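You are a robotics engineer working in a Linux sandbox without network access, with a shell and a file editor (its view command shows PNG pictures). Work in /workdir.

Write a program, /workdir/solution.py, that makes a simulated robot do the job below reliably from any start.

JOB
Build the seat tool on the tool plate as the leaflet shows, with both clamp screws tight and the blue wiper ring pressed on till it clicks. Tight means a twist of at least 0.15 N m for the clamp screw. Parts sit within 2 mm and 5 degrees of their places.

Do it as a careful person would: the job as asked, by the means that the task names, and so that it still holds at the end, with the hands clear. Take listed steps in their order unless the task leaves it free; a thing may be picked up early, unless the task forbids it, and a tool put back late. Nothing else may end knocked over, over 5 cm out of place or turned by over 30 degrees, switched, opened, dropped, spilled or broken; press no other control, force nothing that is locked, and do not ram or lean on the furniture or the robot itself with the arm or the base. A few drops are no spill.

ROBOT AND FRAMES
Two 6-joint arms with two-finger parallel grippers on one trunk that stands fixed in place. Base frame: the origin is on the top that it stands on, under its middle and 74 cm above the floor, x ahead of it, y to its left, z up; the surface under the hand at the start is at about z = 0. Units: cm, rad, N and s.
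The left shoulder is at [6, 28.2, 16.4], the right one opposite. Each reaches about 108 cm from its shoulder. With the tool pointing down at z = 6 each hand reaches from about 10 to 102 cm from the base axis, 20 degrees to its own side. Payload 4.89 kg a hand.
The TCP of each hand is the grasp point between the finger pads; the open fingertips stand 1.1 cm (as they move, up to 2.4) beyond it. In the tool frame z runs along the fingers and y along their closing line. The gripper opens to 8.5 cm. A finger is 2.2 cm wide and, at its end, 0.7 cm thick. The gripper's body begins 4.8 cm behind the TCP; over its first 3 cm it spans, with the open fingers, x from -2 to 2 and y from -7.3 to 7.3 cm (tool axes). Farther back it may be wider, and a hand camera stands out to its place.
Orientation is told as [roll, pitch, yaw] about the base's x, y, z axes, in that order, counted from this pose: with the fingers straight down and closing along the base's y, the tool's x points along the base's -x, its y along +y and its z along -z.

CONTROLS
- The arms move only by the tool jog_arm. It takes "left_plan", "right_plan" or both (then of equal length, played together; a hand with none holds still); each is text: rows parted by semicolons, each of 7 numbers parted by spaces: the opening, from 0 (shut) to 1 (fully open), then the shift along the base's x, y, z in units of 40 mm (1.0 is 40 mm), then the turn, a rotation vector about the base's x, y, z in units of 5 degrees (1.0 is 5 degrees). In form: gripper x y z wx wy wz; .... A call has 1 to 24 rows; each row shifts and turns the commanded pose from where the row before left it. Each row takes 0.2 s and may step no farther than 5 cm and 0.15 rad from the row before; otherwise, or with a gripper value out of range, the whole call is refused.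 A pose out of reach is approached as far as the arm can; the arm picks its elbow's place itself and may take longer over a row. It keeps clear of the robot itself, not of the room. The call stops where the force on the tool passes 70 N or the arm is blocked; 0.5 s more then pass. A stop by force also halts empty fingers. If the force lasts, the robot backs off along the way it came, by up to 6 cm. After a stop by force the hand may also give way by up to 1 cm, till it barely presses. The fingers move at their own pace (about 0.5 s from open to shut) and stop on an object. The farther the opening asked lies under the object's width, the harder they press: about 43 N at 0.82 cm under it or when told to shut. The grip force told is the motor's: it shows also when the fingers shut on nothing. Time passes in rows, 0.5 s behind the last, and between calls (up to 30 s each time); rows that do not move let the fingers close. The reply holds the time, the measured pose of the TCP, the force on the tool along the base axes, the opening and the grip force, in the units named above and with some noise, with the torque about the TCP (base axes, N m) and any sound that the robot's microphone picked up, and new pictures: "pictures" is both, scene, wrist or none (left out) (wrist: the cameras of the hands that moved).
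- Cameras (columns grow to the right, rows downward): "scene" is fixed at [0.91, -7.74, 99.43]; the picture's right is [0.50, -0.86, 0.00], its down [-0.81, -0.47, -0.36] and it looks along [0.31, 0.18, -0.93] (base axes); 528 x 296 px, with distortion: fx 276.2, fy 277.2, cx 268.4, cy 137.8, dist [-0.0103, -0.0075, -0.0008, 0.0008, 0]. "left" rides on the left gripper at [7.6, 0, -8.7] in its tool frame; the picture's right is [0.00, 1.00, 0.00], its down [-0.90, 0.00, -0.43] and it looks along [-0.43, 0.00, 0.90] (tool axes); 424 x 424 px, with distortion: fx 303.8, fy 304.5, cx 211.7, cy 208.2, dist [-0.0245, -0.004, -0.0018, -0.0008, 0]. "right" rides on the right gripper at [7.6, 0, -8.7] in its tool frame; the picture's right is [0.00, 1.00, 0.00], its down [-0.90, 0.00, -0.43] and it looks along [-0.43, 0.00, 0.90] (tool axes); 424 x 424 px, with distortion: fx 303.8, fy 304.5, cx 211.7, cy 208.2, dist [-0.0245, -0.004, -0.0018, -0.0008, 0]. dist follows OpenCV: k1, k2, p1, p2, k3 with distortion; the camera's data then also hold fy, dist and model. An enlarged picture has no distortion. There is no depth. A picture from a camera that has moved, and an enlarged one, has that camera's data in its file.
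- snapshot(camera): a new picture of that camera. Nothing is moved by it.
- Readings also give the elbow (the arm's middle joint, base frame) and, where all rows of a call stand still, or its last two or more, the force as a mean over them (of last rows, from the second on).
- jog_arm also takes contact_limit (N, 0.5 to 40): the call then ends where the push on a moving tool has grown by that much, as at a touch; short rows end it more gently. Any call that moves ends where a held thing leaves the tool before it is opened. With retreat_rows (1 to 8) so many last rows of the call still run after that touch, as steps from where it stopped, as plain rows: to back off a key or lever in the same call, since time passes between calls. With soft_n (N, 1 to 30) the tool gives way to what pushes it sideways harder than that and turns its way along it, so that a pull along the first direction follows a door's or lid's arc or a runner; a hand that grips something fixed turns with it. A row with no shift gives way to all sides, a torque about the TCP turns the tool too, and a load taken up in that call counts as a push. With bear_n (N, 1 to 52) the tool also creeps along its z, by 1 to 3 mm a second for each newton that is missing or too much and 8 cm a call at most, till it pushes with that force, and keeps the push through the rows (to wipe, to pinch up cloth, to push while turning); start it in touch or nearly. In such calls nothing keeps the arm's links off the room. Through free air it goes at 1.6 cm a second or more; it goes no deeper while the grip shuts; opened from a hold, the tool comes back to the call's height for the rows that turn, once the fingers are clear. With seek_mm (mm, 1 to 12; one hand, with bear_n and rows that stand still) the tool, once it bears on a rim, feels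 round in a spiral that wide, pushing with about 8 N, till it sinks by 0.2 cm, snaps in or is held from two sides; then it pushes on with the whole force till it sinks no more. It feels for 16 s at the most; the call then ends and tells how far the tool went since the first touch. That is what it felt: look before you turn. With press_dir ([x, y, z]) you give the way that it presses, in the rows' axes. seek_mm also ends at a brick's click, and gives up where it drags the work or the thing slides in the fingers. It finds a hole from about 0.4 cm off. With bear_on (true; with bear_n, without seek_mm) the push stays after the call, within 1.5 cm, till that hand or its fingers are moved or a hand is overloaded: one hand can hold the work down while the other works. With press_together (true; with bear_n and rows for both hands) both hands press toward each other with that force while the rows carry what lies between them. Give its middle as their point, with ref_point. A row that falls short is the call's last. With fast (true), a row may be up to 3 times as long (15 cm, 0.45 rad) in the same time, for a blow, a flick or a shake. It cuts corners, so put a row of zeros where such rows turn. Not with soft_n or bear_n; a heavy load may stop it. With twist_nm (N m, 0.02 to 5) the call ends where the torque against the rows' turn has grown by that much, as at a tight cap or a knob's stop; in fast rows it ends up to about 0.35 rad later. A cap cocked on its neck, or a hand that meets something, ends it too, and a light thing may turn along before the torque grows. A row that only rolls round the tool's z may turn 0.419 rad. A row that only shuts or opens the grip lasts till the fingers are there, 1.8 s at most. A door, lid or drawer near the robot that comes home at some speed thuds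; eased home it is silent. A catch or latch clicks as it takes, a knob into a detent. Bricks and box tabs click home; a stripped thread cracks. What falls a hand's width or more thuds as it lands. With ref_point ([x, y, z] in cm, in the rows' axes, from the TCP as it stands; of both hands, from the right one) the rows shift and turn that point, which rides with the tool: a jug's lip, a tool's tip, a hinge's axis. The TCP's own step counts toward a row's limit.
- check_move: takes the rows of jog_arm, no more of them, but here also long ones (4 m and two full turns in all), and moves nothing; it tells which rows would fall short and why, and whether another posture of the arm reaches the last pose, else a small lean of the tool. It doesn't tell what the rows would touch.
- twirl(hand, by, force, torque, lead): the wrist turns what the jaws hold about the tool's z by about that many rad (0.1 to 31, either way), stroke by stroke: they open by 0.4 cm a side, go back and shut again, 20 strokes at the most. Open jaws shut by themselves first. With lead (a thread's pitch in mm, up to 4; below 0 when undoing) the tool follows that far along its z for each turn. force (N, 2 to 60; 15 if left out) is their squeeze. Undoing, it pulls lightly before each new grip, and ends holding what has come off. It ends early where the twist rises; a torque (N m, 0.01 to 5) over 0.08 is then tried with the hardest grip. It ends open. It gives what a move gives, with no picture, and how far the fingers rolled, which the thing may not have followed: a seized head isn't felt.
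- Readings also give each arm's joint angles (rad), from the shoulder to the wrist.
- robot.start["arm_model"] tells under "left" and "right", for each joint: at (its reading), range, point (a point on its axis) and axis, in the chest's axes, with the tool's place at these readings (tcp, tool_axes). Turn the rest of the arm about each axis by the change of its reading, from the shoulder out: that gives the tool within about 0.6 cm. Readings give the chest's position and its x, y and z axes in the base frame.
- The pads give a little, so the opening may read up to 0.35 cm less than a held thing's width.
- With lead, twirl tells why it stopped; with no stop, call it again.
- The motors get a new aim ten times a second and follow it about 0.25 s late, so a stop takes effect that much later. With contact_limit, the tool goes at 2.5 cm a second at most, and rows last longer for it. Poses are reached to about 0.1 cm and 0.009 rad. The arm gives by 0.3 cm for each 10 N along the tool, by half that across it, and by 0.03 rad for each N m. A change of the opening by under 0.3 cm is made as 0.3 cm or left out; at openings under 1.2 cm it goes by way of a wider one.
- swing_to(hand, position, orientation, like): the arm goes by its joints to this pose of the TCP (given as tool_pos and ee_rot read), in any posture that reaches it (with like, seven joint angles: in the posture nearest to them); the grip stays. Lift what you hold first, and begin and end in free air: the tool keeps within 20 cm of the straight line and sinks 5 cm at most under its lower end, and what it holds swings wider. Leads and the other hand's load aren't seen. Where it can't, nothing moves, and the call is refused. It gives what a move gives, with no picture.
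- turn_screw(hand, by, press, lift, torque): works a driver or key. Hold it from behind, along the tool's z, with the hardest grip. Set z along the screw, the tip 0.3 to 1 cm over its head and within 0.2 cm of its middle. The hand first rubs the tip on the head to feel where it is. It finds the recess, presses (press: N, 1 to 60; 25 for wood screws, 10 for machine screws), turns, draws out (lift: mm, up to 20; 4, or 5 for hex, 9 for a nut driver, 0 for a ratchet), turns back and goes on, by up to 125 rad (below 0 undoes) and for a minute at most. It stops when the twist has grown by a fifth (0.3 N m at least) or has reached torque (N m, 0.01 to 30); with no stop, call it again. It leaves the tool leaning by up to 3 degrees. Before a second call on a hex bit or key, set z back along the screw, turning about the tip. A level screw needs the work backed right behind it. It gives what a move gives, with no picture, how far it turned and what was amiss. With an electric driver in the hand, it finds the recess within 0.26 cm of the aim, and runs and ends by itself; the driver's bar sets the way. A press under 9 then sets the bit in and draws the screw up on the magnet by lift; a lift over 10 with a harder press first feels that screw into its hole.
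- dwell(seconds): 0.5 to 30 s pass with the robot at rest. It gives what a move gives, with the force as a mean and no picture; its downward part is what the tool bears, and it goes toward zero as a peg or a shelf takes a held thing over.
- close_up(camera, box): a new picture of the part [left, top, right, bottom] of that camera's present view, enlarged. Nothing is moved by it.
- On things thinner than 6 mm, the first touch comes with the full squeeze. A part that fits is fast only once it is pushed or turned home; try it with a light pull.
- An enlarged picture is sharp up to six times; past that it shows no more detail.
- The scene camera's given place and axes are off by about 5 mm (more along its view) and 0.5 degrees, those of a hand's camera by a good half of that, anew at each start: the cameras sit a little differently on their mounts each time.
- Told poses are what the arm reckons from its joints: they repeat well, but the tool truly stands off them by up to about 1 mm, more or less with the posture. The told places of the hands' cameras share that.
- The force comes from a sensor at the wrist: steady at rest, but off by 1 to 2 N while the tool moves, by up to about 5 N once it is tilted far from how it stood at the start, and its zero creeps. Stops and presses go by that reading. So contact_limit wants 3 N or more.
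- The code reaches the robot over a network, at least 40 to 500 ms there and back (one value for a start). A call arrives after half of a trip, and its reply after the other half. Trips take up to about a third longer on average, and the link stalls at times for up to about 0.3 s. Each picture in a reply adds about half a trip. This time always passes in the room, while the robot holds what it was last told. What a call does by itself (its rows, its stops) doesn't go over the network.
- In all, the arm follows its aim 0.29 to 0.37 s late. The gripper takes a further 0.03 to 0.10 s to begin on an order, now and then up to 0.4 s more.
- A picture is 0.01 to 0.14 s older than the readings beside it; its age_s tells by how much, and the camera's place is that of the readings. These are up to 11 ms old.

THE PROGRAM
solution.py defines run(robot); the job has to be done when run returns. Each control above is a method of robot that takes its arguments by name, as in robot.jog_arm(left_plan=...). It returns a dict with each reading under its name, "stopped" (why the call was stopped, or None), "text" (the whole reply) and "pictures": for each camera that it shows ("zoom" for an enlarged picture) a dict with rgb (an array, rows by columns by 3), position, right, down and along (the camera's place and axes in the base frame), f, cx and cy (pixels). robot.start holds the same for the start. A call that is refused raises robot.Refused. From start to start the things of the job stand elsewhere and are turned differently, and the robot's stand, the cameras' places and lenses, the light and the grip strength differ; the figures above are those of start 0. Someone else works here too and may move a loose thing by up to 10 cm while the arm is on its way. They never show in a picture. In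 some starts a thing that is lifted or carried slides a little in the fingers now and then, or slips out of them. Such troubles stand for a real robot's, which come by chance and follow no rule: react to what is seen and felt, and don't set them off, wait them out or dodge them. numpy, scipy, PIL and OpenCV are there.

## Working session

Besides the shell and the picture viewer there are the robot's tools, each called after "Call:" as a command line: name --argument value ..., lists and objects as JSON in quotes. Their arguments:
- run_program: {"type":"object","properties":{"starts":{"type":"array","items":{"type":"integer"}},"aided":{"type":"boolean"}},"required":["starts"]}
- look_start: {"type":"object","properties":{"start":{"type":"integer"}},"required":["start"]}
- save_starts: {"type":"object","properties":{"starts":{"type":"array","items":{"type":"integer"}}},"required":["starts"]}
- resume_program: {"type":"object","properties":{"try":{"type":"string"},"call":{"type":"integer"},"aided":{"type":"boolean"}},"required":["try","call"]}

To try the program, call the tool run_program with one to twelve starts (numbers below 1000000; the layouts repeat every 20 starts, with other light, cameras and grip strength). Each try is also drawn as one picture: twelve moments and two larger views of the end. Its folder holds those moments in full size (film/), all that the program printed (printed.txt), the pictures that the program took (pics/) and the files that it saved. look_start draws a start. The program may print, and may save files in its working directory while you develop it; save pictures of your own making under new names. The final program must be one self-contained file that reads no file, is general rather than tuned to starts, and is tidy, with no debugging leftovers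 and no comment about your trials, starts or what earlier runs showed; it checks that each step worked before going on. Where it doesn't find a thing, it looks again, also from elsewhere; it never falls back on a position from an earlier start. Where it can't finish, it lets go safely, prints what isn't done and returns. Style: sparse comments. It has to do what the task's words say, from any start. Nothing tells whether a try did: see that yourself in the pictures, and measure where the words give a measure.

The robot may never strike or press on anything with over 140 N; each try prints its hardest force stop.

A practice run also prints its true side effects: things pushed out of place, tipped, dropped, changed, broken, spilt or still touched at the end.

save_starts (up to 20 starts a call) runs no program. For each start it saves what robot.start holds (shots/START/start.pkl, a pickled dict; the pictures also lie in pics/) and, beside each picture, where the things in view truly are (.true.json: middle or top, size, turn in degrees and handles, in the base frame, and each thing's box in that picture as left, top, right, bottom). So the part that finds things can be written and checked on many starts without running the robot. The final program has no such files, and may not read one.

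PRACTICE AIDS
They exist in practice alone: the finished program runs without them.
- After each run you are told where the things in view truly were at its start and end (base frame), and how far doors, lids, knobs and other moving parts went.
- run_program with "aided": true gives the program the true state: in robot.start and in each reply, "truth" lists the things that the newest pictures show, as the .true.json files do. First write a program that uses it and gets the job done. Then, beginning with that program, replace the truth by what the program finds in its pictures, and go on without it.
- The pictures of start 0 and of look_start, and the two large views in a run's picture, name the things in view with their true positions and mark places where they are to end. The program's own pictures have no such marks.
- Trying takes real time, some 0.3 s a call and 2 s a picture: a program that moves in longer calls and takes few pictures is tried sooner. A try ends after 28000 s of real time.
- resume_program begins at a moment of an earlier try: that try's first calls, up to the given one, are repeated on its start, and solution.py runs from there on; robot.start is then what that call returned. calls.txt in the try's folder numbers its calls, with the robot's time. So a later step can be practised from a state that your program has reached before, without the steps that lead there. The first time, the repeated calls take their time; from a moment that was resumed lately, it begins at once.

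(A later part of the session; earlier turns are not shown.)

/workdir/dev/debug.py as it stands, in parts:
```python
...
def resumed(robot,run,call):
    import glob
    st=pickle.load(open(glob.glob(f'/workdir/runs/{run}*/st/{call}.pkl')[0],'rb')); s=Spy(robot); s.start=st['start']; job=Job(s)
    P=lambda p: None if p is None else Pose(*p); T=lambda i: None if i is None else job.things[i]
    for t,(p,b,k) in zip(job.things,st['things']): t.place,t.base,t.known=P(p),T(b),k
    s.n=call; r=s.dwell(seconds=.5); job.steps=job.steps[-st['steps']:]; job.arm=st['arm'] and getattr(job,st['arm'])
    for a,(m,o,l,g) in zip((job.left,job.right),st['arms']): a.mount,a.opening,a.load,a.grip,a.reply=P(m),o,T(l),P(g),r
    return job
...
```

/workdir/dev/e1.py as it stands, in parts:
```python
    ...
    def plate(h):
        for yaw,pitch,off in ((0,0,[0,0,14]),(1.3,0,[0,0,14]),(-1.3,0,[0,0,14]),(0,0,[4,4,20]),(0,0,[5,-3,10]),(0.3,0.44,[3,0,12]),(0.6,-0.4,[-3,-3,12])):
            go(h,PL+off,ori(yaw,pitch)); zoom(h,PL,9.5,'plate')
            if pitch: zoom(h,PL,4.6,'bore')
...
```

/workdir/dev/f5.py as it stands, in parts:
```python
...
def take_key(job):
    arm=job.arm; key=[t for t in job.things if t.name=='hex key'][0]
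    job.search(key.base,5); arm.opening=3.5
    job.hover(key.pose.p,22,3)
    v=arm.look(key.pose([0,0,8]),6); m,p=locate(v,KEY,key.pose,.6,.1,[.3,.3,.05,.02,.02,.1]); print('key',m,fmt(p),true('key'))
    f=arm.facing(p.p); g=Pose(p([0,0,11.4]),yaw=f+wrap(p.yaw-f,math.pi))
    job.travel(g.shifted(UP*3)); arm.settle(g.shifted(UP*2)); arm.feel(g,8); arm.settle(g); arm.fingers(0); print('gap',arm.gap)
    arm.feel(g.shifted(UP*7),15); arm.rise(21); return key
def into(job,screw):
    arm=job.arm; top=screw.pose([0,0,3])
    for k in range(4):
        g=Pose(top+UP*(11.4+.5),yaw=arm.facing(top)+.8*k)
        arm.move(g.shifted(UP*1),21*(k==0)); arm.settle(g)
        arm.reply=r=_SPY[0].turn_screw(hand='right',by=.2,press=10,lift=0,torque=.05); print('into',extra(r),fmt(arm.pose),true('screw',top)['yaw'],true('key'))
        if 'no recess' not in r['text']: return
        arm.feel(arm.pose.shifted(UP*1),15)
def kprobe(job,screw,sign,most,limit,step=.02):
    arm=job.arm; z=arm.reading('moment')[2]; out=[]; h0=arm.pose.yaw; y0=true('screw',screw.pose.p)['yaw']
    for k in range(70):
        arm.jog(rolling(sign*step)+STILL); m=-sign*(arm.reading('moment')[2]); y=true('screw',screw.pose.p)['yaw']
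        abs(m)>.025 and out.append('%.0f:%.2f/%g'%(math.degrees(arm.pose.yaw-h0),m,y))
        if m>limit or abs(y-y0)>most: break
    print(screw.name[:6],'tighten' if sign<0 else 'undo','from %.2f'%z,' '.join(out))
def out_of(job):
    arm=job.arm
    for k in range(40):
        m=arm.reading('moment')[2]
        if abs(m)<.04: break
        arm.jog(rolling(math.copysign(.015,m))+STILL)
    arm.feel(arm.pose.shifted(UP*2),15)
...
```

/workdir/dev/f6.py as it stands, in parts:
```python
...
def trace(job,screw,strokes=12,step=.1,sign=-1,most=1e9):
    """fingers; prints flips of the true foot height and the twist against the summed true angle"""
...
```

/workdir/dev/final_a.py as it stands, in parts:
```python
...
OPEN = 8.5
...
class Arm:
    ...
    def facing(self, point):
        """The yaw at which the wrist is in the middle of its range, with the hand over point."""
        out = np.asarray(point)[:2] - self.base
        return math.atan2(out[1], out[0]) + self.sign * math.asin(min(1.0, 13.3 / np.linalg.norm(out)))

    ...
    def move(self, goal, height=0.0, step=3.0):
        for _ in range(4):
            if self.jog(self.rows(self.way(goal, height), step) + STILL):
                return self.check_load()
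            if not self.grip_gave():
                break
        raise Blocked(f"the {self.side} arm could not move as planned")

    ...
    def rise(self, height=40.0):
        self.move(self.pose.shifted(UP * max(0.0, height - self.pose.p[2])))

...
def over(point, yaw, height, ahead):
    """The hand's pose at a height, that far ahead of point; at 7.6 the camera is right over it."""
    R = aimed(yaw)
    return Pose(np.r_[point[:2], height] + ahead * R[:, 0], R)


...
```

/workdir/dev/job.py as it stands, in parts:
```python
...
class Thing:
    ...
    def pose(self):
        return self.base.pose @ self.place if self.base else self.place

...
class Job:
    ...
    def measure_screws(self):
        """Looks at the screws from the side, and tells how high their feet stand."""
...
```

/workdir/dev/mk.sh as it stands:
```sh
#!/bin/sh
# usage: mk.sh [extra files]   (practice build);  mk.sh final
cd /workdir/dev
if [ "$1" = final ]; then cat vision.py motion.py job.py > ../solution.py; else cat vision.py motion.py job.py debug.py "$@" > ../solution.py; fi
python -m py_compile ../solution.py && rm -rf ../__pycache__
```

Call:
resume_program --try "044_start18" --call 161 --aided true

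```text
start 18: the program ran to its end; ended at 671 s after 346 calls; force stops 0; side effects: none; picture: runs/047_start18/film.png
truly, at the start (base frame, cm): tool plate middle [29.3, 6.8, 1.4], turned 32.0 degrees; bronze guide bush middle [28.6, 25.8, 3.0], turned -90.0 degrees; oval clamp middle [21.6, 33.8, 1.8], turned -90.0 degrees; seat mandrel middle [28.5, -9.1, 4.4], turned -91.0 degrees; brass setting ring middle [21.6, -17.0, 1.6], turned -91.0 degrees; blue wiper ring middle [21.7, -9.0, 1.0], turned -91.0 degrees; seat tool leaflet middle [54.0, 1.7, 13.3], turned -82.0 degrees; yellow hex key middle [29.0, 35.4, 6.2], turned -90.0 degrees; mandrel tray middle [25.0, -13.0, 1.0], turned -91.0 degrees
truly, at the end (base frame, cm): tool plate middle [29.4, 6.8, 1.4], turned 32.0 degrees; bronze guide bush middle [29.4, 6.8, 3.3], turned -48.0 degrees; oval clamp middle [21.6, 33.8, 1.8], turned -90.0 degrees; seat mandrel middle [28.5, -9.1, 4.4], turned -91.0 degrees; brass setting ring middle [21.6, -17.0, 1.6], turned -91.0 degrees; clamp screw middle [32.7, 8.8, 3.6], turned -122.0 degrees; clamp screw middle [26.1, 4.7, 3.6], turned -133.0 degrees; blue wiper ring middle [21.7, -9.0, 1.0], turned -91.0 degrees; mandrel tray middle [25.0, -13.0, 1.0], turned -91.0 degrees; seat tool leaflet middle [54.0, 1.7, 13.3], turned -82.0 degrees; bush tray middle [25.0, 31.0, 2.4], turned -90.0 degrees; yellow hex key middle [29.0, 35.4, 6.2], turned -90.0 degrees
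first  start 177 foot 2.3 <FOOT 2.2 at -239> <FOOT 2.1 at -528> -653:0.09 -657:0.22 -659:0.25 END -659 yaw -122 [(-90.0, 0, [1.3, 2.3])]
second start 156 foot 2.2 <FOOT 2.1 at -158> -283:0.13 -286:0.22 -289:0.25 END -289 yaw -133 [(-90.0, 0, [1.3, 2.3])]
```

```bash
cd /workdir; cat > dev/f4.py <<'EOF'
def run(robot):
    job=resumed(robot,'038_start18',227); spy=_SPY[0]; a,b=job.screws; h=job.measure_screws()
    trace(job,a,14); trace(job,b,14); trace(job,a,14)
EOF
dev/mk.sh f3.py f5.py f6.py f4.py
```

```text
(no output)
```

Call:
resume_program --try "038_start18" --call 227 --aided true

```text
start 18: the program ran to its end; ended at 648 s after 249 calls; force stops 0; side effects: none; picture: runs/048_start18/film.png
truly, at the start (base frame, cm): tool plate middle [29.3, 6.8, 1.4], turned 32.0 degrees; bronze guide bush middle [28.6, 25.8, 3.0], turned -90.0 degrees; oval clamp middle [21.6, 33.8, 1.8], turned -90.0 degrees; seat mandrel middle [28.5, -9.1, 4.4], turned -91.0 degrees; brass setting ring middle [21.6, -17.0, 1.6], turned -91.0 degrees; blue wiper ring middle [21.7, -9.0, 1.0], turned -91.0 degrees; seat tool leaflet middle [54.0, 1.7, 13.3], turned -82.0 degrees; yellow hex key middle [29.0, 35.4, 6.2], turned -90.0 degrees; mandrel tray middle [25.0, -13.0, 1.0], turned -91.0 degrees
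truly, at the end (base frame, cm): tool plate middle [29.3, 6.8, 1.4], turned 32.0 degrees; bronze guide bush middle [29.3, 6.8, 3.3], turned -48.0 degrees; oval clamp middle [29.3, 6.9, 3.8], turned -149.0 degrees; seat mandrel middle [28.5, -9.1, 4.4], turned -91.0 degrees; brass setting ring middle [21.6, -17.0, 1.6], turned -91.0 degrees; clamp screw middle [32.6, 8.8, 3.6], turned -144.0 degrees; clamp screw middle [26.0, 4.7, 3.6], turned -155.0 degrees; blue wiper ring middle [21.7, -9.0, 1.0], turned -91.0 degrees; seat tool leaflet middle [54.0, 1.7, 13.3], turned -82.0 degrees; mandrel tray middle [25.0, -13.0, 1.0], turned -91.0 degrees; bush tray middle [25.0, 31.0, 2.4], turned -90.0 degrees; yellow hex key middle [29.0, 35.4, 6.2], turned -90.0 degrees
first  start -121 foot 2.2 <FOOT 2.1 at -170> -371:0.12 -375:0.12 -380:0.14 -381:0.16 -382:0.19 -383:0.18 -384:0.13 -385:0.22 -387:0.18 -389:0.22 -390:0.09 END -387 yaw -148 [(-147.0, 1, [3.3, 4.4])]
second start 37 foot 2.2 -5:0.07 <FOOT 2.1 at -39> -88:0.09 -94:0.06 -99:0.06 -105:0.06 -110:0.09 -127:0.06 -157:0.09 -163:0.10 -168:0.13 -174:0.13 -179:0.16 -184:0.19 -187:0.16 -190:0.19 -191:0.17 -190:0.11 -191:0.18 -192:0.18 -193:0.09 END -192 yaw -155 [(-149.0, 0, [3.3, 4.3])]
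first  start -144 foot 2.1 END 0 yaw -144 [(-149.0, 0, [3.3, 4.3])]
```

```bash
cd /workdir
tail -1 runs/048_start18/calls.txt
cat >> dev/f5.py <<'EOF'
def key_test(job,limit=.7):
    spy=_SPY[0]; job.arm.opening=OPEN; job.arm.rise(16); take_key(job); job.arm.move(over(job.plate.pose.p,job.arm.facing(job.plate.pose.p),22,6),21); spy.snapshot(camera='right')
    for s in job.screws: into(job,s); kprobe(job,s,-1,90,limit); out_of(job)
    for s in job.screws: into(job,s); kprobe(job,s,1,8,limit); kprobe(job,s,-1,90,limit); out_of(job)
EOF
sed -i "s/print('into',extra(r),fmt(arm.pose),true('screw',top)\['yaw'\],true('key'))/print('into',extra(r),true('screw',top)['yaw'],'clamp',true('oval')['yaw'])/" dev/f5.py
cat > dev/f4.py <<'EOF'
def run(robot):
    job=resumed(robot,'038_start18',363); key_test(job)
EOF
dev/mk.sh f3.py f5.py f6.py f4.py
```

```text
476 648.2 s jog_arm
```

```bash
cd /workdir; ls dev; cat dev/mk.sh; wc -l dev/*.py
```

```text
base.py
cal006.pkl
cs006.pkl
debug.py
dims.py
e1.py
e10.py
e11.py
e12.py
e2.py
e3.py
e3lib.py
e4.py
e5.py
e6.py
e7.py
e8.py
e9.py
f1.py
f2.py
f3.py
f4.py
f5.py
f6.py
final_a.py
job.py
job_v1.py
job_v2.py
job_v3.py
job_v4.py
meas.py
mk.sh
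motion.py
motion_v2.py
motion_v3.py
off.py
ov.py
prof.py
s1.py
s2.py
sheet.py
stats.py
t1.py
t2.py
t3.py
vision.py
vision_v2.py
vision_v3.py
vt.py
#!/bin/sh
# usage: mk.sh [extra files]   (practice build);  mk.sh final
cd /workdir/dev
if [ "$1" = final ]; then cat vision.py motion.py job.py > ../solution.py; else cat vision.py motion.py job.py debug.py "$@" > ../solution.py; fi
python -m py_compile ../solution.py && rm -rf ../__pycache__
    47 dev/base.py
   102 dev/debug.py
    40 dev/dims.py
    47 dev/e1.py
    37 dev/e10.py
    26 dev/e11.py
    33 dev/e12.py
    27 dev/e2.py
    59 dev/e3.py
    35 dev/e3lib.py
    27 dev/e4.py
    14 dev/e5.py
    30 dev/e6.py
    44 dev/e7.py
    48 dev/e8.py
    32 dev/e9.py
    23 dev/f1.py
    19 dev/f2.py
    26 dev/f3.py
     2 dev/f4.py
    42 dev/f5.py
    32 dev/f6.py
  1419 dev/final_a.py
   735 dev/job.py
   462 dev/job_v1.py
   472 dev/job_v2.py
   654 dev/job_v3.py
   707 dev/job_v4.py
    68 dev/meas.py
   232 dev/motion.py
   217 dev/motion_v2.py
   231 dev/motion_v3.py
    20 dev/off.py
    10 dev/ov.py
    44 dev/prof.py
     5 dev/s1.py
     4 dev/s2.py
    19 dev/sheet.py
    11 dev/stats.py
    12 dev/t1.py
     9 dev/t2.py
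    21 dev/t3.py
   480 dev/vision.py
   438 dev/vision_v2.py
   479 dev/vision_v3.py
    28 dev/vt.py
  7569 total
```

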